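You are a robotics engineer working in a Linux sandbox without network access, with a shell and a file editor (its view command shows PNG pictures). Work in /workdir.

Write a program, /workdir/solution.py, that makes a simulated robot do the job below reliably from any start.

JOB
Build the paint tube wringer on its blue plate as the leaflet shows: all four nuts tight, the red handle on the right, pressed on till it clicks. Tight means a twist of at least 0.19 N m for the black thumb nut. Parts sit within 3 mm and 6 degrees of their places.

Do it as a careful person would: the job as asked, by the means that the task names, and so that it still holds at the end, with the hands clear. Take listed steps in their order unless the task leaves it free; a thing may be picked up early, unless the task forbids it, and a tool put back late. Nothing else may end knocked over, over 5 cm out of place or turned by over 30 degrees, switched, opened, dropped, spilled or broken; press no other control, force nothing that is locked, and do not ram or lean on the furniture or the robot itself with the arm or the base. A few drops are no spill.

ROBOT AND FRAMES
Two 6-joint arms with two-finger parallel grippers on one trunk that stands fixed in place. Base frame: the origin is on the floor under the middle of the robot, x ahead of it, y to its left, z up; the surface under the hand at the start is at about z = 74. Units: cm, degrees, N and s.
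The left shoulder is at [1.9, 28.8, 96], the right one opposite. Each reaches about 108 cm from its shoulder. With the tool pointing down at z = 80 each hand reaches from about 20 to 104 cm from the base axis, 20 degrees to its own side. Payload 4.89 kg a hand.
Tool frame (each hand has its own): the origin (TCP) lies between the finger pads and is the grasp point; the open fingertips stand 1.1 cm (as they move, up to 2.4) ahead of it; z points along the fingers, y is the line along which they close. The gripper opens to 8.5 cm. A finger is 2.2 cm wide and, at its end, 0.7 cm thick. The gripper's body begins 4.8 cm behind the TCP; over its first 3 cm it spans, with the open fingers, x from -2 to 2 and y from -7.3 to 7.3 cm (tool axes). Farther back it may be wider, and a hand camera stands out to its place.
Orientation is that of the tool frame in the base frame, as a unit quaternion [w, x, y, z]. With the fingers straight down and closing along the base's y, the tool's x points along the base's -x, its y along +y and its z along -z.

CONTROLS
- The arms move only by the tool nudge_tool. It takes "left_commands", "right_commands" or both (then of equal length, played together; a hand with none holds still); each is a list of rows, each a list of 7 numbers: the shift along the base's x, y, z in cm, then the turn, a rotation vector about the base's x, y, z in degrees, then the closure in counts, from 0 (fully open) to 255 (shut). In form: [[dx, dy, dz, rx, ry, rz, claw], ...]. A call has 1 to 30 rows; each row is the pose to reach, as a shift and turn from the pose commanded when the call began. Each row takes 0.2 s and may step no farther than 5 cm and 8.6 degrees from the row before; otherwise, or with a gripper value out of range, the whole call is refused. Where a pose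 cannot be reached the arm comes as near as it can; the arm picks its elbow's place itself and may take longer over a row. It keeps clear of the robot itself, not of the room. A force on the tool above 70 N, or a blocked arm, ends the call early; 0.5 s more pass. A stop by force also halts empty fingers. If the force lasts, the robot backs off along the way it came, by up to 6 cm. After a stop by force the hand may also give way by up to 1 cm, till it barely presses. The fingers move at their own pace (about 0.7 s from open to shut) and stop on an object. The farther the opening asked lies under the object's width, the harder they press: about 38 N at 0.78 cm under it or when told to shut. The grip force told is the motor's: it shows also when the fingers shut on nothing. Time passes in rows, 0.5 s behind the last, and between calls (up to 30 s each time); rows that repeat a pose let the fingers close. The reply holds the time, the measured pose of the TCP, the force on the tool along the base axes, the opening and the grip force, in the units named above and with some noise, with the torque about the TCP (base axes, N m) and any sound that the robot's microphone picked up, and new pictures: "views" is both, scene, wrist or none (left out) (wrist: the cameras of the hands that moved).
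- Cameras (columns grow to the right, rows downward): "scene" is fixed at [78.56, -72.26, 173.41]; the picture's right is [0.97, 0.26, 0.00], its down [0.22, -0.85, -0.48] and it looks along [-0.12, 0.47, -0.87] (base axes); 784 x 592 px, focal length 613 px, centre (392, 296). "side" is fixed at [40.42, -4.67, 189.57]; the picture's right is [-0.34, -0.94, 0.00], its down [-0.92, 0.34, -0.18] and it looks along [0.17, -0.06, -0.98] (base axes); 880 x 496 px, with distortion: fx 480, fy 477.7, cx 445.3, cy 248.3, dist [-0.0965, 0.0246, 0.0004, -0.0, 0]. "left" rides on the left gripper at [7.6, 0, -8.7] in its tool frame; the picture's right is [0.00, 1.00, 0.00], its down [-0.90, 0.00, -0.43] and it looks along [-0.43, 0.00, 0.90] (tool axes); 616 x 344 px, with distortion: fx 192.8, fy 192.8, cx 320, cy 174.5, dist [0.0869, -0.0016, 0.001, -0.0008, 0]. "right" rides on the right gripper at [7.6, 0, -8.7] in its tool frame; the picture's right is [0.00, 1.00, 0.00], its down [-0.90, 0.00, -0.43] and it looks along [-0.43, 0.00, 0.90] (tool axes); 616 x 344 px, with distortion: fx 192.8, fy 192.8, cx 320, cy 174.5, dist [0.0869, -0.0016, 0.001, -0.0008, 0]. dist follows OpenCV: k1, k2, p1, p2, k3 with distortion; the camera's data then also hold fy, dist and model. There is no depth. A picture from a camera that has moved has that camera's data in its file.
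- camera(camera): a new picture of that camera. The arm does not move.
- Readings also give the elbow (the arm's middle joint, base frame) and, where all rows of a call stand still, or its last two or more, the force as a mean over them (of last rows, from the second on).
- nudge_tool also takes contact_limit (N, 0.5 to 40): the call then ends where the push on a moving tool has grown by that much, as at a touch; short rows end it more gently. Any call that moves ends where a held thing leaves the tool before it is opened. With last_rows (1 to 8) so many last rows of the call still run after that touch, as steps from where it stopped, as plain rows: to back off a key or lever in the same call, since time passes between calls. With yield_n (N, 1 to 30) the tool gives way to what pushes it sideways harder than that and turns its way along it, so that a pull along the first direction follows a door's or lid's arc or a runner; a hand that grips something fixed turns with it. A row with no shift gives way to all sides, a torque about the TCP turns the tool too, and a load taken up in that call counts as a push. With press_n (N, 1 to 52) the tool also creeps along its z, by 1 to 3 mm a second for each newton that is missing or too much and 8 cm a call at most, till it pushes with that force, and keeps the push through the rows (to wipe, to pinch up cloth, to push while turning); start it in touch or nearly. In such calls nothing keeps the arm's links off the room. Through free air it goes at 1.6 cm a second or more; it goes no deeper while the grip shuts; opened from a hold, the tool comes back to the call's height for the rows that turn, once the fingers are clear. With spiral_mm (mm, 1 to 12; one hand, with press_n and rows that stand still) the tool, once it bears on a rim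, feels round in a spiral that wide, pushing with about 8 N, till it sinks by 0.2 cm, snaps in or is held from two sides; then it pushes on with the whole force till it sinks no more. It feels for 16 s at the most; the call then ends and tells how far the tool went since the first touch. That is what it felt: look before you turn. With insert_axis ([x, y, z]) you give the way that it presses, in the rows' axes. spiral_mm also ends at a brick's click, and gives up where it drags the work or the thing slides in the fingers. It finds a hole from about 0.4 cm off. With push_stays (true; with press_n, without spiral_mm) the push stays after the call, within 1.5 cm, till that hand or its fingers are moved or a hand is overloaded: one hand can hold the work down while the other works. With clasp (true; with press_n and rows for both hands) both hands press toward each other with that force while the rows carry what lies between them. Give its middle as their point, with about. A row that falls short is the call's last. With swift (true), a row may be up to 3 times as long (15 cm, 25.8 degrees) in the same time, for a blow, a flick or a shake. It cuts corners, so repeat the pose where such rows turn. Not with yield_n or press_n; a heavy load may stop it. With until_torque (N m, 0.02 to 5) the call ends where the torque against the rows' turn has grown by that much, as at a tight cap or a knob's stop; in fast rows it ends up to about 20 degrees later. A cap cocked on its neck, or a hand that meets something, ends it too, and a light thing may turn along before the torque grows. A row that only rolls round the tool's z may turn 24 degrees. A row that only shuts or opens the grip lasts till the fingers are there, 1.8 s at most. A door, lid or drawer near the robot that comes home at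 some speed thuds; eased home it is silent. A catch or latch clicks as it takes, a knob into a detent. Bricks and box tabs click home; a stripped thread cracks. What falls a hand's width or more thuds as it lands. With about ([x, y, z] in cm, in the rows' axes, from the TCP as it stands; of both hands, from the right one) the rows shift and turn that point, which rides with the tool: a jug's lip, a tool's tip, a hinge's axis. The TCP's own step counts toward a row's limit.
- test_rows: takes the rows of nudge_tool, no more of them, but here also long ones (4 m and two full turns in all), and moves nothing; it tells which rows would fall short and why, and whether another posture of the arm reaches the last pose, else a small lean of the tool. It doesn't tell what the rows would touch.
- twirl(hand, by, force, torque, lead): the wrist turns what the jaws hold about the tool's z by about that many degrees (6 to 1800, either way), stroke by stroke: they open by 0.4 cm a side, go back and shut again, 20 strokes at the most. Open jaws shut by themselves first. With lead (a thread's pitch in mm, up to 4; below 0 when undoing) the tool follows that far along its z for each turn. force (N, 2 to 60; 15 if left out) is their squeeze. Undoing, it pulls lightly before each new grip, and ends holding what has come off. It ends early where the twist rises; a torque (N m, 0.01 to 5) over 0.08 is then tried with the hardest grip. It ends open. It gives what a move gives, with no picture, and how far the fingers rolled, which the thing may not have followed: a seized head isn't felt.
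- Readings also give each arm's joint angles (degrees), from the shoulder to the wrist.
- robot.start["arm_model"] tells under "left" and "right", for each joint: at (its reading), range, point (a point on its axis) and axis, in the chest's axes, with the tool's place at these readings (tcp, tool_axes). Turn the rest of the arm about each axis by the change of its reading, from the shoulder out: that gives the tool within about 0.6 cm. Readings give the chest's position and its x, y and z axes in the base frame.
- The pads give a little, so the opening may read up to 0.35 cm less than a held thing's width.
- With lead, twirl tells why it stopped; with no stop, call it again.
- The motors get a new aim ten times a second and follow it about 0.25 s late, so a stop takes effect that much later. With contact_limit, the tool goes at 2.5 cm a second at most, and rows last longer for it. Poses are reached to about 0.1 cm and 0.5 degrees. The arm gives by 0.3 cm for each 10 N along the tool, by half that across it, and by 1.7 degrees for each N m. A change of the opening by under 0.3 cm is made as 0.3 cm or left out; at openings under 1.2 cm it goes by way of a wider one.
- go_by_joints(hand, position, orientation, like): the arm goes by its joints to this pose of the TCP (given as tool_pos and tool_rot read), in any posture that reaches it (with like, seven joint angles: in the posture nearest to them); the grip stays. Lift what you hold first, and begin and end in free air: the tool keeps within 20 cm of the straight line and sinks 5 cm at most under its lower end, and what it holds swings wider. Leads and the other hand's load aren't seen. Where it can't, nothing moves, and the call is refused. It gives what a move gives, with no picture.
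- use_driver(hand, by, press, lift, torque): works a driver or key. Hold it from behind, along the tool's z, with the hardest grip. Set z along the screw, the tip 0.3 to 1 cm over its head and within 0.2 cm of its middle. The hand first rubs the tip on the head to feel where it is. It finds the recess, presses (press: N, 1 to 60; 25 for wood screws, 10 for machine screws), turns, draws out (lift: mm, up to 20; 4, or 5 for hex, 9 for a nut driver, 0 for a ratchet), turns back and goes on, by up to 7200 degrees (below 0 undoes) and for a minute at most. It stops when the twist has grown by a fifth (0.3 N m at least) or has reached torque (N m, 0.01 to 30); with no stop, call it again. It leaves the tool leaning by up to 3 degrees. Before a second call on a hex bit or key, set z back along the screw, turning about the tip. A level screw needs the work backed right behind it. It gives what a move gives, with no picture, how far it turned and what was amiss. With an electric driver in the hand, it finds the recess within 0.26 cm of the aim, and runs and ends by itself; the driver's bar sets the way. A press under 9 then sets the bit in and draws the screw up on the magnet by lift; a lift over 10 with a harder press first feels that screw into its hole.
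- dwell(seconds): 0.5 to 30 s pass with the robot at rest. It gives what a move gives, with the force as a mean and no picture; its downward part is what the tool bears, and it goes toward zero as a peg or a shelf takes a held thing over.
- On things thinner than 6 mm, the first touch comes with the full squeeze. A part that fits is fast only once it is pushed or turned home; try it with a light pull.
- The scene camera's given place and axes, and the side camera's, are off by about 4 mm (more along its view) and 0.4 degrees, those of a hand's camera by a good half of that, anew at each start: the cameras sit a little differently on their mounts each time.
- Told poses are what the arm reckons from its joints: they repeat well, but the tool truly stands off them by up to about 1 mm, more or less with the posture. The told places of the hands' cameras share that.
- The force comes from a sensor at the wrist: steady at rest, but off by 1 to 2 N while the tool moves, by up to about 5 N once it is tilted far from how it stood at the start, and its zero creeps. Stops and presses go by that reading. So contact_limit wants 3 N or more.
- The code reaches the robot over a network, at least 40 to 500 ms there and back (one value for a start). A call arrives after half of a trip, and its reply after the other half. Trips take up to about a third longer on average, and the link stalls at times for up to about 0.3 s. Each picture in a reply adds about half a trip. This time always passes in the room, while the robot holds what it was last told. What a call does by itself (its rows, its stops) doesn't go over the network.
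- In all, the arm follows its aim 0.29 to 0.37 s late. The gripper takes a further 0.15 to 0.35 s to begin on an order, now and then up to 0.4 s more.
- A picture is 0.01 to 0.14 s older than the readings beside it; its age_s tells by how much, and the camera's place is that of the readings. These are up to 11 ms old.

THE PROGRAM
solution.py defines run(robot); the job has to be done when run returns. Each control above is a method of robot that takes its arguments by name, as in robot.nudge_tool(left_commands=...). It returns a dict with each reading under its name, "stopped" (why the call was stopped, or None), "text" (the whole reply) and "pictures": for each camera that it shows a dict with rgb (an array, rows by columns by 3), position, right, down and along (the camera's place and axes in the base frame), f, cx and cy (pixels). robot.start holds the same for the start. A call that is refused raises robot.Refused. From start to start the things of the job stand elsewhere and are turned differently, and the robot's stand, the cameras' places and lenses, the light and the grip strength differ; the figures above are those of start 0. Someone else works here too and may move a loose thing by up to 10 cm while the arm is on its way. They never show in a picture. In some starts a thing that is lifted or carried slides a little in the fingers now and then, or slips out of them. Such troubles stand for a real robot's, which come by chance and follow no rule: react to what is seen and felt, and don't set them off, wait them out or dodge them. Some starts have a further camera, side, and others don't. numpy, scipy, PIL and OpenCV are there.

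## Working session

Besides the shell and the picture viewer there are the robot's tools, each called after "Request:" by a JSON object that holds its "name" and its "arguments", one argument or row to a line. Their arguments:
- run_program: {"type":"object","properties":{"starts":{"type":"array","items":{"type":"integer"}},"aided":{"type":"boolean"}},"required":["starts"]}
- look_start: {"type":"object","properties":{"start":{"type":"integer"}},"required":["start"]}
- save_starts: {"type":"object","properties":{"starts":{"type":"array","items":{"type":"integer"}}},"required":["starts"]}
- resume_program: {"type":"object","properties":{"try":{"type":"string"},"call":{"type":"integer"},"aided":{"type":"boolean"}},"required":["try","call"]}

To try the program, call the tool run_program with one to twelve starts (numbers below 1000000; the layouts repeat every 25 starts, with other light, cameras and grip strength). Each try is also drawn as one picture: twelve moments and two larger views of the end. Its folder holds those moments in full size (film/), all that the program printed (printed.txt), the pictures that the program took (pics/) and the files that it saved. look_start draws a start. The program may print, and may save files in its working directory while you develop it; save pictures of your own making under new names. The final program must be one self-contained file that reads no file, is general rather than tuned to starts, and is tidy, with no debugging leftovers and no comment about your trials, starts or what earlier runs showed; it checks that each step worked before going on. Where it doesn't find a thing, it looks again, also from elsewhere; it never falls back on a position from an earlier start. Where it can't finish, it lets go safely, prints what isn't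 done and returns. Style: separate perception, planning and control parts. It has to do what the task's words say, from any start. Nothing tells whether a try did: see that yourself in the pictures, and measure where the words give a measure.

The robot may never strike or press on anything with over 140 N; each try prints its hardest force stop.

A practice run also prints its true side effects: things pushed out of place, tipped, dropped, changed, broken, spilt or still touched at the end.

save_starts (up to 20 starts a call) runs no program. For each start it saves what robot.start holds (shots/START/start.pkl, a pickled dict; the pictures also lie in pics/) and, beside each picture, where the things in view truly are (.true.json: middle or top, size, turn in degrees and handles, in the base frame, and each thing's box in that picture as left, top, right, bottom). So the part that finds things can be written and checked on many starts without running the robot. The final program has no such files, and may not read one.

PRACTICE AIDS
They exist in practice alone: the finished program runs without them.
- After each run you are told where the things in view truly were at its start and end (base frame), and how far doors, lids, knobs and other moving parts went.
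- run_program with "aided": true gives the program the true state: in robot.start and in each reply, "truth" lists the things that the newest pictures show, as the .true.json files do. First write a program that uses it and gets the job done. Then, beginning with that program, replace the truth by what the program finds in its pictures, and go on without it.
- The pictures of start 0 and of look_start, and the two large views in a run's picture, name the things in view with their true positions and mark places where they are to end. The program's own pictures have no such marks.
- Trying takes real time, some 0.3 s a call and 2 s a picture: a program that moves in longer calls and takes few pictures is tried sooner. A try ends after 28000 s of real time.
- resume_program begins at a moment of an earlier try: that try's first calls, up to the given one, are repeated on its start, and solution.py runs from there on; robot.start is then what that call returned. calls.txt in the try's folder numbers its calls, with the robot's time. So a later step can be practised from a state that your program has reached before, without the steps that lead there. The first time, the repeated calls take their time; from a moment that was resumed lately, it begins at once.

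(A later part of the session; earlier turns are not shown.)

```bash
cd /workdir; sed -n 1,420p src/c_perception.py
```

```text
# ======================================================================================
# Perception
# ======================================================================================

class View:
    """A picture with its camera; for a hand's camera also the tool's pose and opening."""

    def __init__(self, picture, camera, tool=None, opening=None):
        self.picture, self.camera, self.tool, self.opening = picture, camera, tool, opening
        self.rgb = picture["rgb"]
        self.focal = np.array([picture["f"], picture.get("fy", picture["f"])])
        self.centre = np.array([picture["cx"], picture["cy"]])
        self.distortion = np.array(picture.get("dist", np.zeros(5)), float)
        self.size = np.array(self.rgb.shape[1::-1])

    @staticmethod
    def told_camera(picture):
        axes = np.column_stack([picture["right"], picture["down"], picture["along"]])
        return pose(picture["position"], Rotation.from_matrix(axes).as_matrix())

    @classmethod
    def from_hand(cls, picture, position, mount, opening):
        tool = pose(position, (cls.told_camera(picture) @ inverse(CAMERA_MOUNT))[:3, :3])
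        return cls(picture, tool @ mount, tool, opening)

    def remounted(self, mount):
        """The same view, given a better estimate of the camera's place on its hand."""
        return View(self.picture, self.tool @ mount, self.tool, self.opening)

    @property
    def eye(self):
        return self.camera[:3, 3]

    def _distort(self, flat):
        k1, k2, p1, p2, k3 = self.distortion
        x, y = flat[..., 0], flat[..., 1]
        r2 = x * x + y * y
        gain = 1 + r2 * (k1 + r2 * (k2 + r2 * k3)) + 2 * p1 * y + 2 * p2 * x
        return np.stack([x * gain + p2 * r2, y * gain + p1 * r2], -1)

    def pixels(self, local):
        """Where points given in the camera's frame show."""
        flat = local[..., :2] / np.maximum(local[..., 2:], 0.01)
        return self._distort(np.clip(flat, -2, 2)) * self.focal + self.centre

    def project(self, points):
        return self.pixels(apply(inverse(self.camera), points))

    def rays(self, pixels):
        flat = wanted = (np.asarray(pixels, float) - self.centre) / self.focal
        for _ in range(25):
            flat = flat + 0.7 * (wanted - self._distort(flat))
        return unit(np.insert(flat, 2, 1.0, axis=-1)) @ self.camera[:3, :3].T

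    def at_height(self, pixels, height):
        rays = self.rays(pixels)
        return self.eye + rays * (height - self.eye[2]) / np.minimum(rays[..., 2:], -1e-3)

    def outline(self, pieces, margin=None):
        """A mask of the pixels that convex pieces cover, and the window that it stands for.

        The window is the whole picture or, with a margin, the pieces' surroundings.
        """
        pixels = self.project(np.vstack(pieces))
        low, high = np.zeros(2, int), self.size
        if margin is not None:
            low = np.clip(pixels.min(0).astype(int) - margin, 0, self.size - 1)
            high = np.clip(pixels.max(0).astype(int) + margin + 2, low + 1, self.size)
        mask = np.zeros((high - low)[::-1], np.uint8)
        pixels = np.round((pixels - low) * 16).astype(np.int32)
        for piece in np.split(pixels, np.cumsum([len(piece) for piece in pieces[:-1]], dtype=int)):
            cv2.fillConvexPoly(mask, cv2.convexHull(piece), 1, shift=4)
        return mask, np.s_[low[1]:high[1], low[0]:high[0]]

    def scale(self, point):
        """Pixels per cm at a point."""
        return self.focal[0] / max((point - self.eye) @ self.camera[:3, 2], 1.0)

    @cached_property
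    def smooth(self):
        return cv2.GaussianBlur(self.rgb.astype(np.float32), (0, 0), 0.6)

    @cached_property
    def hidden(self):
        """A mask of the pixels that the fingers cover."""
        if self.tool is None:
            return np.zeros(self.size[::-1], np.uint8)
        mask, _ = self.outline(finger_solid(round(self.opening, 1)).placed(self.tool))
        mask[-22:] = 1
        return cv2.dilate(mask, np.ones((5, 5), np.uint8))

    @cached_property
    def colours(self):
        """For each colour, how well each pixel has it (0 to 1), judged against the green table."""
        log = np.log(self.smooth + 6)
        red, blue, light = log[..., 0] - log[..., 1], log[..., 2] - log[..., 1], log.mean(-1)
        free = self.hidden == 0
        table = free & (light > 4.2) & (abs(red + 0.12) < 0.17) & (abs(blue + 0.12) < 0.17)
        if table.sum() > 100:
            table &= red + blue < np.percentile((red + blue)[table], 5) + 0.06
            red, blue, light = (layer - np.median(layer[table]) for layer in (red, blue, light))
        plain = rise(red, 0.27, 0.2) * rise(red, -0.12, -0.05) * rise(abs(blue - 0.04), 0.22, 0.15)
        neutral = plain * rise(red + blue, 0.06, 0.12)
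        maps = {
            "table": rise(np.hypot(red, blue), 0.07, 0.04) * rise(light, -0.9, -0.7),
            "grey": neutral * rise(light, -0.62, -0.45),
            "black": np.maximum(neutral * rise(light, -0.4, -0.55), plain * rise(light, -0.7, -0.9)),
            "yellow": rise(blue, -0.33, -0.48) * rise(red, 0.1, 0.18),
            "red": rise(red, 0.55, 0.75) * rise(blue, -0.45, -0.3),
            "wood": rise(red, 0.14, 0.22) * rise(blue, -0.06, -0.13),
            "blue": rise(blue - red, 0.12, 0.25),
        }
        return {name: (layer * free).astype(np.float32) for name, layer in maps.items()}

    def behind(self, things, height):
        """The view with those parts of the things hidden too that rise above a height."""
        pieces = [np.maximum(piece, (-np.inf, -np.inf, height))
                  for thing in things for piece in thing.pieces if piece[:, 2].max() > height]
        if not pieces:
            return self
        view = copy.copy(self)
        view.hidden = self.hidden | cv2.dilate(self.outline(pieces)[0], np.ones((3, 3)))
        view.colours = {name: layer * (view.hidden == 0) for name, layer in self.colours.items()}
        return view

    def shows(self, pixels, margin=4):
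        """Which of these places lie in the picture and are not hidden."""
        inside = ((pixels >= margin) & (pixels < self.size - margin)).all(-1)
        return inside & (sample(self.hidden, pixels, cv2.INTER_NEAREST) == 0)

    def nearest_edges(self, pixels, normals, reach):
        """For each pixel, the offset to the best edge along its normal, and its strength."""
        steps = np.arange(-reach - 1, reach + 1.01, 0.5)
        lines = pixels[:, None] + steps[:, None] * normals[:, None]
        along = normals[:, None, ::-1] * (1, -1)
        profile = sum(sample(self.smooth, lines + k * along, cv2.INTER_CUBIC) for k in (-1, 0, 1))
        slope = np.linalg.norm(profile[:, 2:] - profile[:, :-2], axis=-1) / 3
        before, here, after, steps = slope[:, :-2], slope[:, 1:-1], slope[:, 2:], steps[2:-2]
        peaks = (here >= before) & (here > after)
        merit = peaks * np.sqrt(here) * np.exp(-0.5 * (steps / (0.8 * reach)) ** 2)
        best = np.arange(len(pixels)), merit.argmax(1)
        bend = np.minimum(before[best] - 2 * here[best] + after[best], -1e-6)
        offsets = steps[best[1]] + np.clip(0.25 * (before[best] - after[best]) / bend, -0.5, 0.5)
        return offsets, here[best] * peaks[best]


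def rise(values, start, end):
    return np.clip((values - start) / (end - start), 0, 1)


def sample(image, pixels, interpolation=cv2.INTER_LINEAR):
    """The image's values at an array of pixels."""
    shape = pixels.shape[:-1] + image.shape[2:]
    if pixels.size == 0:
        return np.zeros(shape, image.dtype)
    grid = pixels.reshape(len(pixels), -1, 2).astype(np.float32)
    return cv2.remap(image, grid, None, interpolation).reshape(shape)


# ---- Fitting solids to the edges in pictures ----

FAINT_EDGE, CLEAR_EDGE = 5, 25


def seen_edges(view, solid, local):
    """The solid's edge points that the view shows, with their pixels and normals there.

    local is the solid's pose in the camera's frame.
    """
    points, tangents = solid.visible_edges(inverse(local)[:3, 3])
    pixels = view.pixels(apply(local, points))
    along = unit(view.pixels(apply(local, points + 0.01 * tangents)) - pixels)
    shown = view.shows(pixels)
    return points[shown], pixels[shown], along[shown, ::-1] * (1, -1)


def align(sightings, spread, reaches=(4, 2.5, 1.5, 1.5)):
    """The parameters that bring solids onto the edges in their pictures.

    sightings(parameters) lists the arguments of seen_edges for each solid and view; spread
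    tells how far from zero each parameter is expected to be.
    """
    spread = np.asarray(spread, float)
    value = np.zeros(len(spread))
    for reach in reaches:
        trials = [sightings(value + 1e-3 * step) for step in np.eye(len(spread))]
        rows = []
        for index, (view, solid, local) in enumerate(sightings(value)):
            points, pixels, normals = seen_edges(view, solid, local)
            if len(points):
                offsets, strength = view.nearest_edges(pixels, normals, reach)
                slopes = [((view.pixels(apply(trial[index][2], points)) - pixels) * normals).sum(1)
                          for trial in trials]
                weights = np.minimum(strength / CLEAR_EDGE, 1) * (strength > FAINT_EDGE)
                rows.append(np.c_[np.transpose(slopes) / 1e-3, offsets, weights])
        if not rows:
            break
        rows = np.vstack(rows)
        slopes, offsets, weights = rows[:, :-2], rows[:, -2], rows[:, -1]
        step = np.zeros(len(spread))
        for scale in np.geomspace(reach, 0.2 * reach, 8):
            trust = weights ** 2 / (1 + ((offsets - slopes @ step) / scale) ** 2)
            step = np.linalg.solve(slopes.T * trust @ slopes + np.diag(spread ** -2),
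                                   slopes.T * trust @ offsets - value / spread ** 2)
        value = value + step
    return value


def fit(views, solid, place, spread, axes=np.eye(3), **options):
    """The solid's pose, refined; spread is given along and about the columns of axes."""
    def moved(step):
        return nudged(place, np.r_[axes @ step[:3], axes @ step[3:]])

    def sightings(step):
        return [(view, solid, inverse(view.camera) @ moved(step)) for view in views]

    return moved(align(sightings, np.maximum(spread, 1e-5), **options))


def edge_hits(views, solid, place):
    """For each visible point of the solid's edges, how well it lies on an edge of the picture."""
    hits = [np.zeros(0)]
    for view in views:
        points, pixels, normals = seen_edges(view, solid, inverse(view.camera) @ place)
        if len(points):
            offsets, strength = view.nearest_edges(pixels, normals, 2)
            hits.append(np.exp(-0.5 * (offsets / 0.7) ** 2) * np.clip(strength / 12, 0, 1) ** 2)
    return np.concatenate(hits)


def pads_alone(views):
    """A view of the open fingers, with the changing table behind them averaged away."""
    rgb = np.mean([view.rgb for view in views], axis=0).astype(np.uint8)
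    return View({**views[0].picture, "rgb": rgb}, np.eye(4)), pad_solid(views[0].opening)


def rough_mount(views):
    """The camera's place on its hand, from the finger pads alone."""
    view, pads = pads_alone(views)
    offsets = itertools.product((-0.3, 0, 0.3), (-0.3, 0, 0.3), (-1.2, -0.6, 0, 0.6, 1.2))
    places = [fit([view], pads, inverse(CAMERA_MOUNT @ pose(offset)), [0.3, 0.3, 0.5, 0, 0, 0])
              for offset in offsets]
    return inverse(max(places, key=lambda place: edge_hits([view], pads, place).mean()))


def calibrate(views, mount, plate, doubt):
    """The camera's place on its hand and the plate's pose, refined on the plate and the pads.

    doubt tells how far off the plate may be along x, y and z and in its turn.
    """
    def unpack(values):
        return (mount @ pose(values[:3], turn(values[3:6])),
                nudged(plate, np.r_[values[6:9], 0, 0, values[9]]))

    def sightings(values):
        camera, place = unpack(values)
        return [(*pads, inverse(camera))] + [
            (view, PLATE_MARKS, inverse(view.tool @ camera) @ place) for view in views]

    pads = pads_alone(views)
    return unpack(align(sightings, [0.2] * 3 + [0.4] * 3 + list(doubt), (4, 3, 2, 1.5, 1.5)))


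# ---- Finding things by colour and outline ----

def patches(kind, place):
    """The colours by which a thing is known, each with the convex pieces that show it."""
    pieces = kind.solid.placed(place)
    if kind is CHEEK:  # its sides mirror the table
        return [("grey", [np.c_[p[:, :2], np.full(len(p), p[:, 2].max())] for p in pieces])]
    if kind is GOLD:
        ends = [cylinder(0.42, 1, *span, sides=8) for span in ((-8.4, -4.1), (4.1, 6.7))]
        return [("yellow", pieces[:1]), ("grey", [apply(place, end) for end in ends])]
    if kind in (PLATE, BOARD):
        return [(kind.colour, pieces[:1])]
    return [(kind.colour, pieces)]


def colour_match(view, kind, place, slide=0):
    """How well the view has the thing's colour within its outline and not around it (up to 1).

    The outline may slide by some cm; the thing's pose for the best match is given too.
    None stands for a thing that the view doesn't show.
    """
    scale = view.scale(place[:3, 3])
    ring, slide = int(np.clip(0.5 * scale, 2, 6)), int(slide * scale)
    total = area = shown = 0
    for colour, pieces in patches(kind, place):
        inside, window = view.outline(pieces, ring + slide)
        if min(inside.shape) < 3:
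            return None, place
        kernel = 2 * inside.astype(np.float32) - cv2.dilate(inside, np.ones((2 * ring + 1,) * 2))
        layer = cv2.copyMakeBorder(view.colours[colour][window], *[slide] * 4, cv2.BORDER_CONSTANT)
        total = total + cv2.matchTemplate(layer, kernel, cv2.TM_CCORR)
        area += inside.sum()
        shown += (inside > view.hidden[window]).sum()
    framed = abs(view.project(apply(place, kind.solid.corners)) / view.size - 0.5).max(1) < 0.5
    if shown < 0.5 * area or area < 12 or framed.mean() < 0.85:
        return None, place
    if slide:
        row, column = np.unravel_index(total.argmax(), total.shape)
        middle = np.vstack(patches(kind, place)[0][1]).mean(0)
        moved = view.at_height(view.project(middle) + (column - slide, row - slide), middle[2])
        place = shifted(place, moved - middle)
    return total.max() / shown, place


def blobs(view, kind, place):
    """Where the kind's colour shows in blobs that could be a thing lying as at place."""
    pieces = patches(kind, place)[0][1]
    middle = np.vstack(pieces).mean(0)
    size = cv2.contourArea(cv2.convexHull(np.vstack(pieces)[:, :2].astype(np.float32)))
    mask = (view.colours[kind.colour] > 0.5).astype(np.uint8)
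    _, _, stats, centres = cv2.connectedComponentsWithStats(mask)
    keep = np.flatnonzero(stats[1:, cv2.CC_STAT_AREA] >= 10) + 1
    points = view.at_height(centres[keep], middle[2])
    for point, area in zip(points, stats[keep, cv2.CC_STAT_AREA]):
        if in_work_area(point) and 0.15 < area / view.scale(point) ** 2 / size < 6:
            yield point


def in_work_area(point):
    return 33 < point[0] < 120 and -85 < point[1] < 55


def guesses(view, kind, rests, level, wanted):
    """Rough poses of things of a kind in one view, at places that `wanted` accepts."""
    half_turn = any(np.allclose(symmetry, HALF_TURNS[2]) for symmetry in kind.symmetries)
    step = np.clip(40 / kind.solid.radius, 6, 15)
    found = []
    for rest in rests:
        lying = pose((0, 0, level + kind.height(rest)), rest)
        yaws = np.arange(0, 180 if half_turn and abs(rest[2, 2]) > 0.9 else 360, step)
        if kind is NUT and abs(rest[2, 2]) > 0.9:
            yaws = [0]
        for point in filter(wanted, blobs(view, kind, lying)):
            slide = 3.0 if kind is CHEEK else 0.4 + 0.25 * kind.solid.radius
            tries = [colour_match(view, kind, pose((*point[:2], 0), turn(yaw * Z)) @ lying, slide)
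                     for yaw in yaws]
            scores = np.array([score or 0 for score, _ in tries])
            peaks = (scores >= np.roll(scores, 1)) & (scores >= np.roll(scores, -1))
            for index in sorted(np.flatnonzero(peaks), key=lambda i: -scores[i])[:4]:
                if scores[index] > max(0.3, scores.max() - 0.12):
                    found.append(Thing(kind, tries[index][1], scores[index]))
    return found


def colour_score(views, kind, place):
    return np.mean([colour_match(view, kind, place)[0] or 0 for view in views])


def best_views(views, thing, count=3):
    shown = [view for view in views if colour_match(view, thing.kind, thing.place)[0] is not None]
    return sorted(shown, key=lambda view: thing.apart(view.eye))[:count]


def edge_solid(kind):
    return PLATE_MARKS if kind is PLATE else kind.solid


def rated(views, kind, place):
    """The thing, scored by how well the views bear it out in colour and edges."""
    views = best_views(views, Thing(kind, place), len(views))
    if not views:
        return Thing(kind, place, 0.0, 0.0)
    colour = max(colour_score(views, kind, place), 0)
    hits = edge_hits(views, edge_solid(kind), place)
    return Thing(kind, place, np.sqrt(colour * hits.sum() / max(len(hits), 40)),
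                 np.sqrt(colour) * (hits - 0.35).sum())


def climb(views, kind, place, steps):
    """The pose, moved by such steps and parts of them to where the views have its colour best."""
    best = colour_score(views, kind, place)
    for share in (1, 1, 0.5, 0.25):
        for step in share * np.diag(steps)[np.flatnonzero(steps)]:
            for trial in (nudged(place, step), nudged(place, -step)):
                if (score := colour_score(views, kind, trial)) > best:
                    best, place = score, trial
                    break
    return place


def alike(a, b, distance, angle):
    """Whether two things lie so nearly the same way."""
    if a.kind is not b.kind or a.apart(b.position) > distance:
        return False
    axis = a.kind.round_about
    return any(angle > (turn_between(twin, b.place) if axis is None else
                        angle_between(twin[:3, :3] @ axis, b.place[:3, :3] @ axis))
               for twin in a.kind.alike(a.place))


def overlap(a, b):
    """Whether two things cover much of each other, seen from above."""
    hulls = [cv2.convexHull(apply(thing.place, thing.kind.solid.corners)[:, :2].astype(np.float32))
             for thing in (a, b)]
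    return cv2.intersectConvexConvex(*hulls)[0] > 0.35 * min(map(cv2.contourArea, hulls))


def spot(views, kinds, table, wanted=in_work_area, tumbled=False):
    """Things of these kinds that the views show, the surest first."""
    rough = [(guess, view) for kind in kinds for view in views
             for guess in guesses(view, kind, kind.rests if tumbled else kind.rests[:1],
                                  table + (0.3 if tumbled else kind.stored_at), wanted)]
    tried, found = [], []
    for guess, view in sorted(rough, key=lambda pair: pair[0].apart(pair[1].eye)):
        if any(alike(guess, other, 0.7, 20) for other in tried + found):
            continue
        tried.append(guess)
        kind, near = guess.kind, best_views(views, guess) or [view]
        place = guess.place
        loose = 0.4 if tumbled or kind is NUT else 0
        if loose:
            place = at_best_height(near, guess, view.eye, (-0.6, 4.5 if tumbled else 0.9))
        if colour_score(near, kind, place) > 0.2:
            place = climb(near, kind, place, [0.3, 0.3, loose, 0, 0, 15 / kind.solid.radius])
            place = fit(near, edge_solid(kind), place, [0.5, 0.5, loose + 0.05, 0, 0, 8],
```

```bash
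cd /workdir; sed -n 420,665p src/c_perception.py; cat dev/replay.py
```

```text
            place = fit(near, edge_solid(kind), place, [0.5, 0.5, loose + 0.05, 0, 0, 8],
                        reaches=(3, 2, 1.5))
            found.append(rated(near, kind, place))
    surest = []
    for thing in sorted(found, key=lambda thing: -thing.score - 0.02 * thing.kind.solid.radius):
        if thing.score > 0.25 and not any(overlap(thing, other) for other in surest):
            surest.append(thing)
    return sorted(surest, key=lambda thing: -thing.score)


def at_best_height(views, thing, eye, span):
    """The thing's pose, moved along the line of sight from the eye to where all views agree."""
    sight = (thing.position - eye) / (thing.position - eye)[2]
    places = [shifted(thing.place, lift * sight) for lift in sorted(np.arange(*span, 0.3), key=abs)]
    return max(places, key=lambda place: colour_score(views, thing.kind, place))


# ---- Looking closely at one thing ----

def refined(views, kind, place):
    """The thing at the nearest pose that fits the views; level, unless it clearly leans."""
    def fitted(start, lean):
        start = climb(views, kind, start, [0.25, 0.25, 0.25, lean, lean, swivel])
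        place = fit(views, kind.solid, start, [0.3, 0.3, 0.3, lean, lean, swivel])
        return rated(views, kind, place)

    swivel = min(20 / kind.solid.radius, 8)
    level = kind.levelled(place, within=3)
    leaning = fitted(place, swivel)
    if level is None:
        level = kind.levelled(leaning.place, within=1.5 * swivel)
    if level is None:
        return leaning
    level = fitted(level, 0)
    return leaning if leaning.evidence > 1.1 * level.evidence else level


def attitudes(kind):
    """Rotations spread over all the ways that a thing of the kind can lie."""
    height = np.linspace(0.99, -0.99, 100)
    around = np.arange(100) * np.pi * (3 - np.sqrt(5))
    directions = np.c_[np.cos(around), np.sin(around), height / np.sqrt(1 - height ** 2)]
    if kind.round_about is not None:
        return [swing(kind.round_about, direction) for direction in directions]
    return [turn(yaw * Z) @ swing(direction, Z) for direction in directions[::2]
            for yaw in range(0, 360, 20)]


def likeliest(views, kind, places, count):
    """Of many rough poses, the few unlike ones that the views' colours favour."""
    chosen = []
    for place in sorted(places, key=lambda place: -colour_score(views, kind, place)):
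        if not any(alike(Thing(kind, place), Thing(kind, other), 1, 25) for other in chosen):
            chosen.append(place)
        if len(chosen) == count:
            break
    return chosen


def locate(views, guess):
    """The exact pose of a thing that two close views show about where it is guessed.

    It is tried as guessed, lying in each of its ways, and leaning in any way.
    """
    kind = guess.kind
    best = refined(views, kind, guess.place)
    for _ in range(2):
        middle = best.position
        tries = [place for rest in kind.rests for place in likeliest(
            views, kind, [pose(middle, turn(yaw * Z) @ rest) for yaw in range(0, 360, 15)], 3)]
        tries += likeliest(views, kind, [pose(middle, way) for way in attitudes(kind)], 8)
        best = max([best] + [refined(views, kind, place) for place in tries],
                   key=lambda thing: thing.evidence)
        if not 0.3 < best.score < 0.68:
            break
    return best


def lacks_hole(views, thing):
    """Whether no dark hole shows where one faces the camera, as in a lid that looks like a nut."""
    darkness = []
    for view, (centre, normal, radius) in itertools.product(views, thing.kind.solid.holes):
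        middle, facing = apply(thing.place, centre), thing.place[:3, :3] @ normal
        if unit(view.eye - middle) @ facing > 0.6:
            points = np.vstack([middle, middle + 1.8 * radius * spokes_round(facing)])
            inside, *around = sample(view.smooth, view.project(points)).mean(1) + 6
            darkness.append(np.log(np.median(around) / inside))
    return max(darkness, default=1) < 0.4


def seen_again(views, thing):
    """The thing as newer views show it, if it has stayed about where it was."""
    place = fit(views, thing.kind.solid, thing.place, [0.15, 0.15, 0.01, 0, 0, 1.5],
                reaches=(3, 2, 1.5))
    hits = edge_hits(views, thing.kind.solid, place)
    return Thing(thing.kind, place, hits.sum() / max(len(hits), 40))


def in_fingers(view, kind, held):
    """The pose in the tool's frame of a part that is held about so."""
    place = fit([view], kind.solid, view.tool @ held, [0.3, 0.03, 0.3, 0.3, 4, 0.3],
                view.tool[:3, :3], reaches=(4, 3, 2, 1.5))
    return inverse(view.tool) @ place


def slide(view, before, now):
    """How far a held part has slid along the fingers, judged across the line of sight."""
    sight = unit(now[:3, 3] - apply(inverse(view.tool), view.eye))
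    across = unit(Z - sight[2] * sight)
    return (now[:3, 3] - before[:3, 3]) @ across / across[2]


# ---- What is known of the table ----

class Floor:
    """A map of the table top: where it is bare, and how high unknown things may stand on it.

    Large things, such as the leaflet and the wall, are taken to rise steeply from their foot.
    """

    CELL, CORNER, SHAPE = 0.5, np.array([35, -85]), np.array([180, 290])
    BARE, WOOD, FOREIGN, COVERED, UNSEEN = range(5)

    def __init__(self, level):
        self.level = level
        corners = np.moveaxis(np.indices(self.SHAPE), 0, -1) * self.CELL + self.CORNER
        self.points = np.insert(corners, 2, level, axis=-1)
        self.cells = np.full(self.SHAPE, self.UNSEEN, np.uint8)
        self.large, self.heights = np.zeros(self.SHAPE, bool), np.zeros(self.SHAPE)

    def update(self, views, things):
        seen = np.min([self._cells_in(view, things) for view in views], axis=0)
        kept = (seen == self.UNSEEN) | (seen == self.COVERED) & (self.large | (self.cells == self.BARE))
        self.cells = np.where(kept, self.cells, seen)
        foreign = self.cells == self.FOREIGN
        dense = cv2.blur(foreign + 0.5 * (self.cells == self.WOOD), (41, 13)) > 0.8
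        large = ~opened(~foreign, (7, 21)) & (cv2.dilate(np.uint8(dense), np.ones((13, 41))) > 0)
        self.large = large & (np.cumsum(self.cells == self.BARE, axis=0) > 40)
        widened = cv2.dilate(np.uint8(self.large), np.ones((5, 5)))
        self.heights = np.max([0.8 * opened(self.cells == self.WOOD, (3, 3)),
                               3.5 * opened(foreign, (3, 3)),
                               2.1 * self.CELL * np.cumsum(widened, axis=0)], axis=0)

    def _cells_in(self, view, things):
        known, _ = view.outline([piece for thing in things for piece in thing.pieces])
        known = cv2.dilate(known, np.ones((7, 7))) > 0
        picture = np.select([view.colours["table"] > 0.5, known, view.colours["wood"] > 0.5],
                            [self.BARE, self.COVERED, self.WOOD], self.FOREIGN).astype(np.uint8)
        pixels = view.project(self.points)
        shown = view.shows(pixels) & (unit(self.points - view.eye)[..., 2] < -0.4)
        return np.where(shown, sample(picture, pixels, cv2.INTER_NEAREST), self.UNSEEN)

    def at(self, layer, points):
        index = np.clip(np.round((points[..., :2] - self.CORNER) / self.CELL), 0, self.SHAPE - 1)
        return layer[tuple(np.moveaxis(index.astype(int), -1, 0))]


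def opened(mask, size):
    """The mask without its specks."""
    return cv2.morphologyEx(mask.astype(np.uint8), cv2.MORPH_OPEN, np.ones(size)) > 0


class Bench:
    """All that is known to stand on the table."""

    def __init__(self, plate):
        self.plate, self.level = plate, plate.position[2]
        self.fixed, self.loose, self.mistaken = [plate], [], []
        self.blocked = []  # tool poses on the way to which the hand met something
        self.floor = Floor(self.level)

    @property
    def things(self):
        return self.fixed + self.loose

    @property
    def headroom(self):
        """A height that clears every loose part, wherever it may have been put meanwhile."""
        tops = [piece[:, 2].max() for thing in self.loose for piece in thing.pieces]
        return max(tops + [self.level + 4]) + 1.2

    def missing(self, kind):
        return kind.count - sum(thing.kind is kind for thing in self.things)

    def take_stock(self, views):
        """Enter the board, the parts and the rollers' cradle."""
        self.floor.update(views, self.fixed)
        self.fixed += [board for board in spot(views, [BOARD], self.level) if board.score > 0.5][:1]
        self.admit(spot(views, PARTS, self.level))
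        rollers = [thing for thing in self.loose if thing.kind in (SILVER, GOLD)]
        if len(rollers) == 2 and abs(rollers[0].apart(rollers[1].position) - 5.7) < 0.7:
            middle = (rollers[0].position + rollers[1].position) / 2
            self.fixed.append(Thing(CRADLE, pose((*middle[:2], self.level), rollers[0].place[:3, :3])))
        self.floor.update(views, self.things)

    def search(self, views, kind):
        """Enter parts of a kind that are missing, however they lie."""
        self.admit(spot(views, [kind], self.level, tumbled=True))
        self.floor.update(views, self.things)

    def admit(self, sighted):
        """Enter the likeliest of the sighted parts, as far as such parts are missing."""
        for thing in sorted(sighted, key=self.promise, reverse=True):
            known = any(other.kind.solid.distance(apply(inverse(other.place), thing.position)) < 0.1
                        or alike(thing, other, 1.2, 180) for other in self.things + self.mistaken)
            if self.missing(thing.kind) > 0 and self.promise(thing) > 0.25 and not known:
                self.loose.append(thing)

    def promise(self, thing):
        """A sighting's score, less for one far off or on the leaflet."""
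        around = thing.position[:2] + circle(2.5, sides=8)
        odd = thing.apart(self.plate.position) > 50 or self.floor.at(self.floor.large, around).any()
        return thing.score - 0.3 * odd

    def others(self, thing):
        return [other for other in self.things if other is not thing]

    def unmasked(self, views, thing):
        """The views without what hides the thing in them."""
        return [view.behind(self.others(thing), thing.position[2] + 0.3) for view in views]

    def clearance(self, shapes, without=None, far=2.0):
        """How near the shapes come to the table or to anything on it (`far` at most)."""
        least = far
        for solid, place in shapes:
            points = apply(place, solid.probes)
            ground = self.level + self.floor.at(self.floor.heights, points)
            least = min(least, (points[:, 2] - ground).min() + 0.15)
            low, high = points.min(0) - far, points.max(0) + far
            for thing in self.others(without):
                other = thing.kind.solid
                if np.linalg.norm(np.clip(thing.position, low, high) - thing.position) < other.radius:
                    local = inverse(thing.place) @ place
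                    least = min(least, other.gap(apply(local, solid.probes), far),
                                solid.gap(apply(inverse(local), other.probes), far))
        return least

    def free_spots(self, room):
        """Points of bare table with so much room around them."""
        free = (self.floor.heights == 0) & (self.floor.cells < Floor.COVERED)
        free = (~opened(~free, (2, 2))).astype(np.uint8)
        for thing in self.things:
            cells = (np.vstack(thing.pieces)[:, :2] - Floor.CORNER) / Floor.CELL
            cv2.fillConvexPoly(free, cv2.convexHull(cells[:, ::-1].astype(np.int32)), 0)
        roomy = cv2.distanceTransform(free, cv2.DIST_L2, 5) * Floor.CELL > room
        return self.floor.points[::4, ::4][roomy[::4, ::4]]
import sys; sys.path.insert(0,'/workdir/dev')
from tools import *
import gzip
K={k.name:k for k in PARTS+[BOARD,PLATE,CRADLE]}
START=pickle.load(open('/workdir/shots/0/start.pkl','rb'))
def load(run):
    f=glob.glob(f'/workdir/runs/{run}*/views.pkl')[0] if '/' not in run else run
    out=[]
    for d in pickle.load(gzip.open(f) if open(f,'rb').read(2)==b'\x1f\x8b' else open(f,'rb')):
        pic=dict(d['pic']); pic['rgb']=cv2.imdecode(pic['rgb'],1)
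        v=View.from_hand(pic,d['pos'],d['mount'],d['opening']); v.__dict__.update({k:d[k] for k in d if k not in('pic','opening')}); out.append(v)
    final={v.side:v.mount for v in out}
    for v in out: v.camera=v.tool@final[v.side]
    return out
def bench_at(vs,n):
    v=[v for v in vs if v.n<=n][-1]
    a,b=[[Thing(K[k],p,sc) for k,p,sc in l] for l in v.bench[:2]]
    B=Bench(a[0]); B.fixed,B.loose=a,b
    if len(v.bench)>2:
        B.floor.cells,B.floor.large,h=v.bench[2]; B.floor.heights=h.astype(float)
    else:
        first=[u for u in vs if u.bench][0]
        B.floor.update([u for u in vs if 'survey' in u.tag and not u.bench],[Thing(K[k],p) for l in first.bench[:2] for k,p,_ in l])
        B.floor.update([u for u in vs if u.n<=n][-2:],B.things)
    return B
def planners(B): return {k:Planner(B,Reach(START,k)) for k in ('right','left')}
def floor_im(B,k=3):
    F=B.floor; pal=np.array([(120,200,120),(60,120,190),(0,0,255),(200,200,200),(60,60,60)],np.uint8)
    a=pal[F.cells]; b=cv2.applyColorMap(np.clip(F.heights*20,0,255).astype(np.uint8),cv2.COLORMAP_JET)
    ims=[cv2.resize(x,None,fx=k,fy=k,interpolation=cv2.INTER_NEAREST) for x in (a,b)]
    for im in ims:
        for t in B.things:
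            c=((np.vstack(t.pieces)[:,:2]-F.CORNER)/F.CELL+.5)*k
            cv2.polylines(im,[cv2.convexHull(c[:,::-1].astype(np.int32))],True,(255,255,255) if im is ims[1] else (0,0,0))
    return [x[::-1,::-1].copy() for x in ims]
```

```bash
cd /workdir; grep -n -m1 "TROUBLE" runs/011_start68/trace.txt; n=$(grep -n -m1 "TROUBLE" runs/011_start68/trace.txt | cut -d: -f1); sed -n "$((n-60)),$((n+3))p" runs/011_start68/trace.txt | cut -c1-260
```

```text
112:   ! TROUBLE it did not go down into its seat
      thumb nut [ 74.78 -51.52  76.74   0.    -0.    -0.91] tilt0 sc0.73 ev116 TRUE-[ 0.02  0.02 -1.34] tilt 0
      white block [ 86.99  13.22  75.79  -0.    -0.   144.2 ] tilt0 sc0.71 ev213 TRUE-[ 0.31 -0.22 -1.09] tilt 0
      bronze block [ 87.46 -20.03  75.98  -0.    -0.    73.2 ] tilt0 sc0.66 ev251 TRUE-[ 0.54  0.03 -1.28] tilt 0
      red handle [ 90.97 -59.15  77.04   0.     0.    -7.16] tilt0 sc0.66 ev133 
      silver roller [ 83.43 -36.46  77.91   0.     0.   150.9 ] tilt0 sc0.64 ev144 TRUE-[ 0.57 -0.04 -1.21] tilt 90
      white block [ 68.99   3.49  75.81   0.     0.   155.03] tilt0 sc0.64 ev147 TRUE-[-0.09 -0.09 -1.11] tilt 0
      black spacer [ 75.68   8.12  76.42  -0.    -0.   123.83] tilt0 sc0.64 ev192 TRUE-[-0.08 -0.02 -1.22] tilt 0
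      black spacer [74.7  -4.62 76.45  0.   -0.    2.82] tilt0 sc0.62 ev208 TRUE-[-0.1   0.02 -1.25] tilt 0
      gold roller [ 88.36 -39.16  77.93   0.     0.   -29.23] tilt0 sc0.59 ev156 TRUE-[ 0.14 -0.74 -1.23] tilt 90
      bronze block [ 90.54 -38.71  76.05  -0.     0.   150.24] tilt0 sc0.49 ev87 TRUE-[-2.54 18.71 -1.35] tilt 0
      cheek [79.47 -2.99 78.32 -0.   -0.   66.66] tilt0 sc0.40 ev38 TRUE-[ 0.53 -0.01 -1.22] tilt 0
      cheek [78.06 -7.53 78.4  -0.    0.   67.15] tilt0 sc0.26 ev-29 TRUE-[ 1.94  4.53 -1.3 ] tilt 0 cpu38.6
#39 100s r fetch>find>inspect>look_from>go>move [78.09 -7.52 88.91] yaw86 ln0 F [-0.2 -0.6  0.1] w 0.0 
#40 102s r fetch>find>inspect>look_from>go>creep>move [78.08 -7.53 86.47] yaw86 ln0 F [ 0.3 -0.4  0.6] w 0.0 
#41 104s r fetch>find>inspect>look_from>grip [78.08 -7.53 86.48] yaw86 ln0 F [-0.2 -0.2  0.4] w 8.52 
#42 104s r fetch>find>inspect>look_from>look [78.08 -7.53 86.48] yaw86 ln0 F [ 0.2 -0.2  0.2] w 8.52 
#43 109s r fetch>find>inspect>look_from>go>move [78.05 -7.52 88.44] yaw-35 ln0 F [ 0.  -0.4 -0.3] w 8.52 
#44 111s r fetch>find>inspect>look_from>go>creep>move [78.05 -7.49 86.36] yaw-34 ln0 F [0.  0.  0.5] w 8.52 
#45 112s r fetch>find>inspect>look_from>look [78.05 -7.49 86.37] yaw-34 ln0 F [-0.1 -0.1  0.4] w 8.52 
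   = locate cheek [ 78.68  -7.39  78.31  -2.7  112.96 136.89] tilt79 sc0.08 ev-8 TRUE-[ 1.32  4.39 -1.21] tilt 0 cpu3.7
#46 118s r fetch>find>look_around>look_from>go>move [78.03 -7.59 90.26] yaw-84 ln0 F [ 0.2 -0.1  0.3] w 8.52 
#47 119s r fetch>find>look_around>look_from>look [78.03 -7.59 90.26] yaw-84 ln0 F [ 0.3 -0.2  0.3] w 8.52 
#48 124s r fetch>find>look_around>look_from>go>move [78.06 -7.52 90.28] yaw26 ln0 F [ 0.1 -0.1  0.3] w 8.52 
#49 124s r fetch>find>look_around>look_from>look [78.06 -7.52 90.28] yaw25 ln0 F [0.  0.  0.2] w 8.52 
#50 129s r fetch>find>look_around>look_from>go>move [78.04 -7.53 90.26] yaw136 ln0 F [ 0.4 -0.3  0.3] w 8.52 
#51 130s r fetch>find>look_around>look_from>look [78.04 -7.53 90.26] yaw136 ln0 F [-0.1 -0.2  0.3] w 8.52 
   = search 
      cheek [79.47 -2.99 78.32 -0.   -0.   66.66] tilt0 sc0.40 ev38 TRUE-[ 0.53 -0.01 -1.22] tilt 0
      cheek [88.66 -1.24 78.5  -0.    0.    0.23] tilt0 sc0.66 ev304 TRUE-[ 0.04  0.04 -1.4 ] tilt 0 cpu8.6
#52 140s r fetch>find>inspect>look_from>go>move [79.47 -2.98 90.25] yaw148 ln0 F [-0.2 -0.7  0.2] w 8.52 
#53 142s r fetch>find>inspect>look_from>go>creep>move [79.49 -2.97 86.29] yaw148 ln0 F [ 0.  -0.1  0.5] w 8.52 
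#54 143s r fetch>find>inspect>look_from>look [79.49 -2.96 86.31] yaw148 ln0 F [0.  0.1 0.4] w 8.52 
#55 148s r fetch>find>inspect>look_from>go>move [79.5  -3.   86.33] yaw28 ln0 F [ 0.  -0.1  0.3] w 8.52 
#56 149s r fetch>find>inspect>look_from>look [79.5  -3.   86.33] yaw28 ln0 F [0.2 0.  0. ] w 8.52 
   = locate cheek [80.01 -3.03 78.5  -0.32  0.13 66.79] tilt0 sc0.70 ev237 TRUE-[-0.01  0.03 -1.4 ] tilt 0 cpu4.0
   = grasp_for_seat [Grasp([  0.     0.     2.04 127.28 127.28   0.  ] w7.6 o8.5 seat1), [ 80.01  -3.02  80.54  36.19 176.2   -0.47]] cpu0.1
#57 156s r fetch>pick_up>go>move [79.99 -3.04 86.35] yaw-23 ln0 F [ 0.  -0.2  0. ] w 8.52 
#58 157s r fetch>pick_up>go>creep>move [79.98 -2.93 84.51] yaw-23 ln1 F [-0.1 -0.4  0.5] w 8.52 
#59 158s r fetch>pick_up>look [79.99 -2.94 84.5 ] yaw-23 ln1 F [ 0.1 -0.5  0.5] w 8.52 
   = seen_again cheek [80.   -3.   78.5  -0.31  0.13 66.6 ] tilt0 sc0.59 ev0 TRUE-[ 0.  -0.  -1.4] tilt 0 cpu0.0
#60 160s r fetch>pick_up>settle>creep>move [79.95 -3.05 83.77] yaw-24 ln0 F [-0.1  0.1  0.7] w 8.52 
#61 161s r fetch>pick_up>settle>creep>move [79.98 -2.93 83.7 ] yaw-24 ln0 F [0.  0.  0.6] w 8.52 
#62 162s r fetch>pick_up>settle>creep>move [80.05 -2.99 83.78] yaw-23 ln1 F [ 0.3 -0.1  0.6] w 8.52 
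#63 165s r fetch>pick_up>feel [80.   -2.96 80.49] yaw-23 ln1 F [ 0.1 -0.2  0.7] w 8.52 
#64 167s r fetch>pick_up>grip [79.99 -2.96 80.52] yaw-23 ln1 F [0.2 0.1 0.8] w 7.59 
#65 168s r fetch>pick_up>look [79.99 -2.96 80.52] yaw-23 ln1 F [0.1 0.1 1. ] w 7.59 
   = in_fingers cheek d[-0.03  0.01  0.08] r[-0.12  0.24  0.17] hits0.56 TRUE-[-0.02 -0.03 -1.35] tilt 0 cpu0.0
#66 169s r fetch>pick_up>lift>move [79.99 -2.98 82.51] yaw-23 ln1 F [ 0.  -0.3 -1.9] w 7.59 
   = seat_pose [ 76.49 -24.32  81.2  127.3  126.9   -0.4 ] cpu0.0
#67 173s r fit>lower_into>line_up>go>move [ 76.52 -24.24  91.24] yaw-90 ln0 F [-0.2 -0.1 -1.2] w 7.59 
#68 174s r fit>lower_into>line_up>allow_for_slide>look [ 76.52 -24.24  91.23] yaw-90 ln0 F [ 0.   0.1 -1.2] w 7.59 
   = in_fingers cheek d[-0.02 -0.    0.04] r[-0.05 -0.   -0.02] hits0.79 TRUE-[-0.03 -0.   -1.31] tilt 0 cpu0.0
   = slide np.float64(0.005371735456994126) cpu0.0
   = seat_pose [ 76.49 -24.32  81.2  127.3  126.9   -0.4 ] cpu0.0
#69 175s r fit>lower_into>line_up>settle>creep>move [ 76.48 -24.35  90.31] yaw-90 ln0 F [-0.2 -0.2 -1. ] w 7.59 
#70 177s r fit>lower_into>line_up>settle>creep>move [ 76.45 -24.36  90.21] yaw-90 ln0 F [ 0.2 -0.3 -1.1] w 7.59 
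#71 178s r fit>lower_into>line_up>settle>creep>move [ 76.49 -24.26  90.25] yaw-90 ln0 F [ 0.2 -0.6 -1.2] w 7.59 
#72 179s r fit>lower_into>feel [ 76.5  -24.26  90.11] yaw-90 ln0 F [ 0.1 -0.6  0.9] w 7.59 ['stopped in row 3 (right hand): the force on the tool changed by as much as was asked; the commanded pose now l']
#73 196s r fit>lower_into>feel_round [ 76.5  -24.3   90.09] yaw-90 ln0 F [ 1.9 -0.6  5.8] w 7.59 ['the right tool went since the first touch: [-0.01, -0.04, -0.01]']
#74 198s r fit>lower_into>lift>move [ 76.49 -24.3   90.09] yaw-90 ln0 F [ 1.6 -1.   4. ] w 7.59 
   ! TROUBLE it did not go down into its seat
#75 199s r recover>lift>move [ 76.39 -24.27  91.88] yaw-90 ln0 F [ 0.2 -0.1 -1.8] w 7.59 
   = set_down_pose [ 61.  -21.   80.4 127.1 127.1  -0.4] cpu0.0
#76 202s r recover>set_down>go>move [ 60.97 -21.03  91.86] yaw-90 ln0 F [ 0.7 -0.2 -1.3] w 7.59 
```

```bash
cd /workdir; n=$(grep -n -m1 "refused" runs/011_start60/trace.txt | cut -d: -f1); sed -n "$((n-42)),$((n+6))p" runs/011_start60/trace.txt | cut -c1-240
```

```text
   = seat_pose [  73.52   -3.61   80.03  127.29 -127.24    0.03] cpu0.0
#79 219s r fit>lower_into>line_up>go>move [73.56 -3.61 90.05] yaw90 ln0 F [-0.1  0.1 -1.3] w 7.6 
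#80 220s r fit>lower_into>line_up>allow_for_slide>look [73.54 -3.59 90.05] yaw90 ln0 F [-0.4  0.2 -1.6] w 7.6 
   = in_fingers cheek d[-0.03 -0.    0.  ] r[ 0.04 -0.11  0.07] hits0.82 TRUE-[-0.03 -0.07 -0.02] tilt 0 cpu0.0
   = slide np.float64(-0.038798234918502046) cpu0.0
   = seat_pose [  73.52   -3.61   80.03  127.29 -127.24    0.03] cpu0.0
#81 222s r fit>lower_into>line_up>settle>creep>move [73.51 -3.61 89.1 ] yaw90 ln0 F [-0.4 -0.1 -0.8] w 7.6 
#82 223s r fit>lower_into>line_up>settle>creep>move [73.49 -3.61 89.06] yaw90 ln0 F [ 0.  -0.1 -1.2] w 7.6 
#83 224s r fit>lower_into>line_up>settle>creep>move [73.5  -3.62 89.11] yaw90 ln0 F [ 0.   0.  -1.3] w 7.6 
#84 230s r fit>lower_into>feel [73.59 -3.62 80.08] yaw90 ln0 F [-0.1 -0.4  0.6] w 7.6 ['stopped in row 24 (right hand): the force on the tool changed by as much as was asked; the commanded pose now ']
   = lower_into load-seat [ 0.07 -0.    0.05] cpu0.1
#85 232s r fit>let_go>grip [73.5  -3.67 80.08] yaw90 ln0 F [ 0.1 -0.5  0.4] w 8.44 
#86 233s r fit>withdraw>move [73.56 -3.62 84.03] yaw90 ln0 F [0.2 0.2 0. ] w 8.44 
#87 234s r check>sees_in_place>shown>grip [73.56 -3.63 84.02] yaw90 ln0 F [0.  0.3 0.1] w 8.44 
#88 235s r check>sees_in_place>shown>look [73.56 -3.62 84.03] yaw90 ln0 F [-0.1  0.1  0. ] w 8.44 
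   = shown cheek [73.52 -3.66 77.98  0.    0.    0.02] tilt0 sc0.70 ev107 TRUE-[-0.02 -0.04 -0.08] tilt 0
   = sees_in_place True cpu0.0
#89 240s r fetch>find>inspect>look_from>go>park>go>move [ 49.96 -55.02 108.07] yaw-0 ln0 F [0.2 0.  0.6] w 8.44 
#90 244s l fetch>find>inspect>look_from>go>move [ 84.23  22.59 112.01] yaw106 ln0 F [-0.1  0.4  0.2] w 0.0 
#91 256s l fetch>find>inspect>look_from>go>creep>move [86.12 22.2  86.49] yaw106 ln0 F [-0.4  0.   0.9] w 0.0 
#92 258s l fetch>find>inspect>look_from>grip [86.12 22.2  86.49] yaw106 ln0 F [-0.1  0.   1.1] w 8.51 
#93 259s l fetch>find>inspect>look_from>look [86.12 22.2  86.49] yaw106 ln0 F [-0.3  0.   0.9] w 8.51 
#94 263s l fetch>find>inspect>look_from>go>move [86.12 22.22 86.51] yaw-14 ln0 F [ 0.  -0.1  0.3] w 8.51 
#95 264s l fetch>find>inspect>look_from>look [86.12 22.23 86.51] yaw-14 ln0 F [-0.3 -0.5 -0.1] w 8.51 
   = locate cheek [ 86.16  21.57  77.96 -66.12  71.25  66.12] tilt90 sc0.68 ev215 TRUE-[ 0.04 -0.07 -0.16] tilt 90 cpu4.8
   = grasp_for_seat None cpu0.0
   = set_down_pose [  67.     13.44   80.16 -104.09  104.09   37.89] cpu0.0
   = grasp_to_shift [Grasp([ -0.81   0.     4.57 169.14   0.   -61.56] w1.6 o2.8 seat0), [  86.38   24.55   81.52   93.31 -100.55   43.51]] cpu0.1
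#96 271s l fetch>pick_up>grip [86.12 22.22 86.51] yaw-14 ln0 F [ 0.  -0.2  0.4] w 2.81 
#97 276s l fetch>pick_up>go>move [86.62 27.63 86.55] yaw86 ln50 F [-1.1  0.6  0.1] w 2.81 
#98 278s l fetch>pick_up>go>creep>move [86.61 27.62 84.11] yaw86 ln50 F [-1.1  0.6  0.7] w 2.81 
#99 279s l fetch>pick_up>look [86.62 27.62 84.12] yaw86 ln50 F [-1.   0.9  0.7] w 2.81 
   = seen_again cheek [ 86.19  21.59  77.95 -66.11  71.26  66.11] tilt90 sc0.62 ev0 TRUE-[ 0.01 -0.09 -0.15] tilt 90 cpu0.0
#100 281s l fetch>pick_up>settle>creep>move [86.6  26.94 83.49] yaw86 ln50 F [-0.6  0.9  0.2] w 2.81 
#101 282s l fetch>pick_up>settle>creep>move [86.65 27.07 83.59] yaw86 ln50 F [-1.2  0.7  0.2] w 2.81 
#102 283s l fetch>pick_up>settle>creep>move [86.54 27.03 83.58] yaw86 ln50 F [-0.8  0.8 -0.1] w 2.81 
#103 286s l fetch>pick_up>feel [86.42 24.47 81.52] yaw86 ln50 F [-0.7  0.9 -0.1] w 2.81 
#104 287s l fetch>pick_up>grip [86.43 24.47 81.53] yaw86 ln50 F [-0.9  0.7  0.8] w 1.6 
#105 288s l fetch>pick_up>look [86.43 24.47 81.53] yaw86 ln50 F [-0.8  1.2  0.6] w 1.6 
   = in_fingers cheek d[-0.23  0.01  0.31] r[ 0.02 -0.24 -0.05] hits0.76 TRUE-[-0.    0.    0.21] tilt 90 cpu0.0
#106 290s l fetch>pick_up>lift>move [86.42 24.49 83.52] yaw86 ln50 F [-1.6  0.5 -2.2] w 1.6 
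   = set_down_pose [  67.     13.43   80.07 -104.08  104.08   37.91] cpu0.0
   ! TROUBLE the robot refused a call (row 9 steps farther than a row can; nothing moved)
#107 292s l recover>lift>move [86.45 24.46 85.5 ] yaw86 ln50 F [-1.3  0.5 -1.6] w 1.6 
   = set_down_pose [  67.     13.43   80.07 -104.08  104.08   37.91] cpu0.0
   ! TROUBLE the robot refused a call (row 8 steps farther than a row can; nothing moved)
#108 294s l recover>lift>move [86.44 24.51 87.49] yaw86 ln50 F [-1.   0.6 -1.7] w 1.6 
   = set_down_pose [  67.     13.43   80.07 -104.08  104.08   37.91] cpu0.0
   ! TROUBLE the robot refused a call (row 8 steps farther than a row can; nothing moved)
```

```bash
cd /workdir; grep -E "touch_plate|calibrate" runs/011_start68/trace.txt | cut -c1-330; echo; for s in 57 58 60 64 65 66 67; do grep -E "touch_plate>(creep|feel)|= touch_plate" runs/011_start$s/trace.txt | cut -c1-150; done
```

```text
   = calibrate [[  7.6   -0.09  -8.88 -20.1  -20.05  88.42], [ 77.51 -19.03  73.94   0.     0.   179.83]] cpu0.2
#34 57s r set_up>touch_plate>move [ 73.24 -19.07  88.98] yaw90 ln0 F [ 0.1 -0.2  0.1] w 8.52 
#35 60s r set_up>touch_plate>grip [ 73.25 -19.06  88.97] yaw90 ln0 F [ 0.2 -0.1  0.2] w 0.0 
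#36 65s r set_up>touch_plate>creep>move [ 73.31 -18.99  78.45] yaw90 ln0 F [-1.8 -0.7  7.5] w 0.0 
#37 66s r set_up>touch_plate>feel [ 73.3  -18.99  78.44] yaw90 ln0 F [-0.6  0.1  1.2] w 0.0 ['stopped in row 3 (right hand): the force on the tool changed by as much as was asked; the commanded pose now l']
#38 68s r set_up>touch_plate>move [ 73.34 -19.    88.93] yaw90 ln0 F [ 0.  -0.2 -0.4] w 0.0 
   = touch_plate np.float64(76.05664482292981) cpu0.0
   = calibrate [[  7.59  -0.09 -10.19 -20.09 -20.05  88.42], [ 77.51 -19.03  75.26   0.     0.   179.82]] cpu0.2
   = calibrate [[  7.76  -0.14  -8.74 -20.26 -20.64  88.3 ], [ 77.5  -19.02  75.26   0.     0.   179.82]] cpu0.1

#36 63s r set_up>touch_plate>creep>move [ 81.67 -24.    78.12] yaw90 ln0 F [-0.1  0.4  0.2] w 0.0 
#37 66s r set_up>touch_plate>feel [ 81.7 -24.   77.2] yaw90 ln0 F [-0.3  0.3  1.7] w 0.0 ['stopped in row 13 (right hand): the force on the tool chang
   = touch_plate np.float64(74.8166209484568) cpu0.0
#36 73s r set_up>touch_plate>creep>move [ 71.7  -19.06  78.14] yaw90 ln0 F [-0.6 -0.9  0.7] w 0.0 
#37 77s r set_up>touch_plate>feel [ 71.71 -19.06  77.18] yaw90 ln0 F [-0.1 -0.3  1.5] w 0.0 ['stopped in row 14 (right hand): the force on the tool ch
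   = touch_plate np.float64(74.7966209821066) cpu0.0
#36 65s r set_up>touch_plate>creep>move [76.76 -8.97 78.23] yaw90 ln0 F [0.1 0.1 0.6] w 0.0 
#37 69s r set_up>touch_plate>feel [76.78 -8.95 77.21] yaw90 ln0 F [-0.1 -0.2  1. ] w 0.0 ['stopped in row 14 (right hand): the force on the tool chang
   = touch_plate np.float64(74.82660667749819) cpu0.0
#36 64s r set_up>touch_plate>creep>move [76.69 -9.02 78.22] yaw90 ln0 F [ 0.2 -0.4  0.8] w 0.0 
#37 67s r set_up>touch_plate>feel [76.68 -9.01 77.16] yaw90 ln0 F [ 0.  -0.6  1.2] w 0.0 ['stopped in row 15 (right hand): the force on the tool chang
   = touch_plate np.float64(74.7766066774982) cpu0.0
#36 65s r set_up>touch_plate>creep>move [76.71 -8.96 78.17] yaw90 ln0 F [-0.4  0.6  0.1] w 0.0 
#37 68s r set_up>touch_plate>feel [76.69 -8.96 77.21] yaw90 ln0 F [-0.4  0.2  0.6] w 0.0 ['stopped in row 13 (right hand): the force on the tool chang
   = touch_plate np.float64(74.82662098210659) cpu0.0
#36 70s r set_up>touch_plate>creep>move [ 76.64 -23.88  78.23] yaw90 ln0 F [ 0.7 -0.2  0.5] w 0.0 
#37 73s r set_up>touch_plate>feel [ 76.63 -23.88  77.17] yaw90 ln0 F [ 0.1 -0.2  0.7] w 0.0 ['stopped in row 13 (right hand): the force on the tool ch
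   = touch_plate np.float64(74.78660667751727) cpu0.0
#36 66s r set_up>touch_plate>creep>move [76.71 -8.99 78.23] yaw90 ln0 F [-0.5  0.3 -0.2] w 0.0 
#37 69s r set_up>touch_plate>feel [76.74 -8.97 77.23] yaw90 ln0 F [-0.2  1.1  0. ] w 0.0 ['stopped in row 14 (right hand): the force on the tool chang
   = touch_plate np.float64(74.84660667751727) cpu0.0
```

```bash
cd /workdir; sed -n 1,200p runs/011_start68/calls.txt | sed -n 28,42p | cut -c1-400; ls runs/011_start68 runs/011_start68/film | head -40
```

```text
28 47.6 s nudge_tool
29 48.6 s nudge_tool
30 50.1 s nudge_tool
31 51.1 s nudge_tool
32 54.8 s nudge_tool
33 55.7 s nudge_tool
34 57.4 s nudge_tool
35 59.6 s nudge_tool
36 65.0 s nudge_tool
37 66.3 s nudge_tool
38 67.8 s nudge_tool
39 99.6 s nudge_tool
40 101.5 s nudge_tool
41 103.5 s nudge_tool
42 104.5 s nudge_tool
runs/011_start68:
calls.txt
film
film.png
pics
printed.txt
solution.py
trace.txt
views.pkl

runs/011_start68/film:
00_0s.png
01_22s.png
02_49s.png
03_129s.png
04_167s.png
05_222s.png
06_286s.png
07_363s.png
08_464s.png
09_666s.png
10_822s.png
11_1013s.png
```

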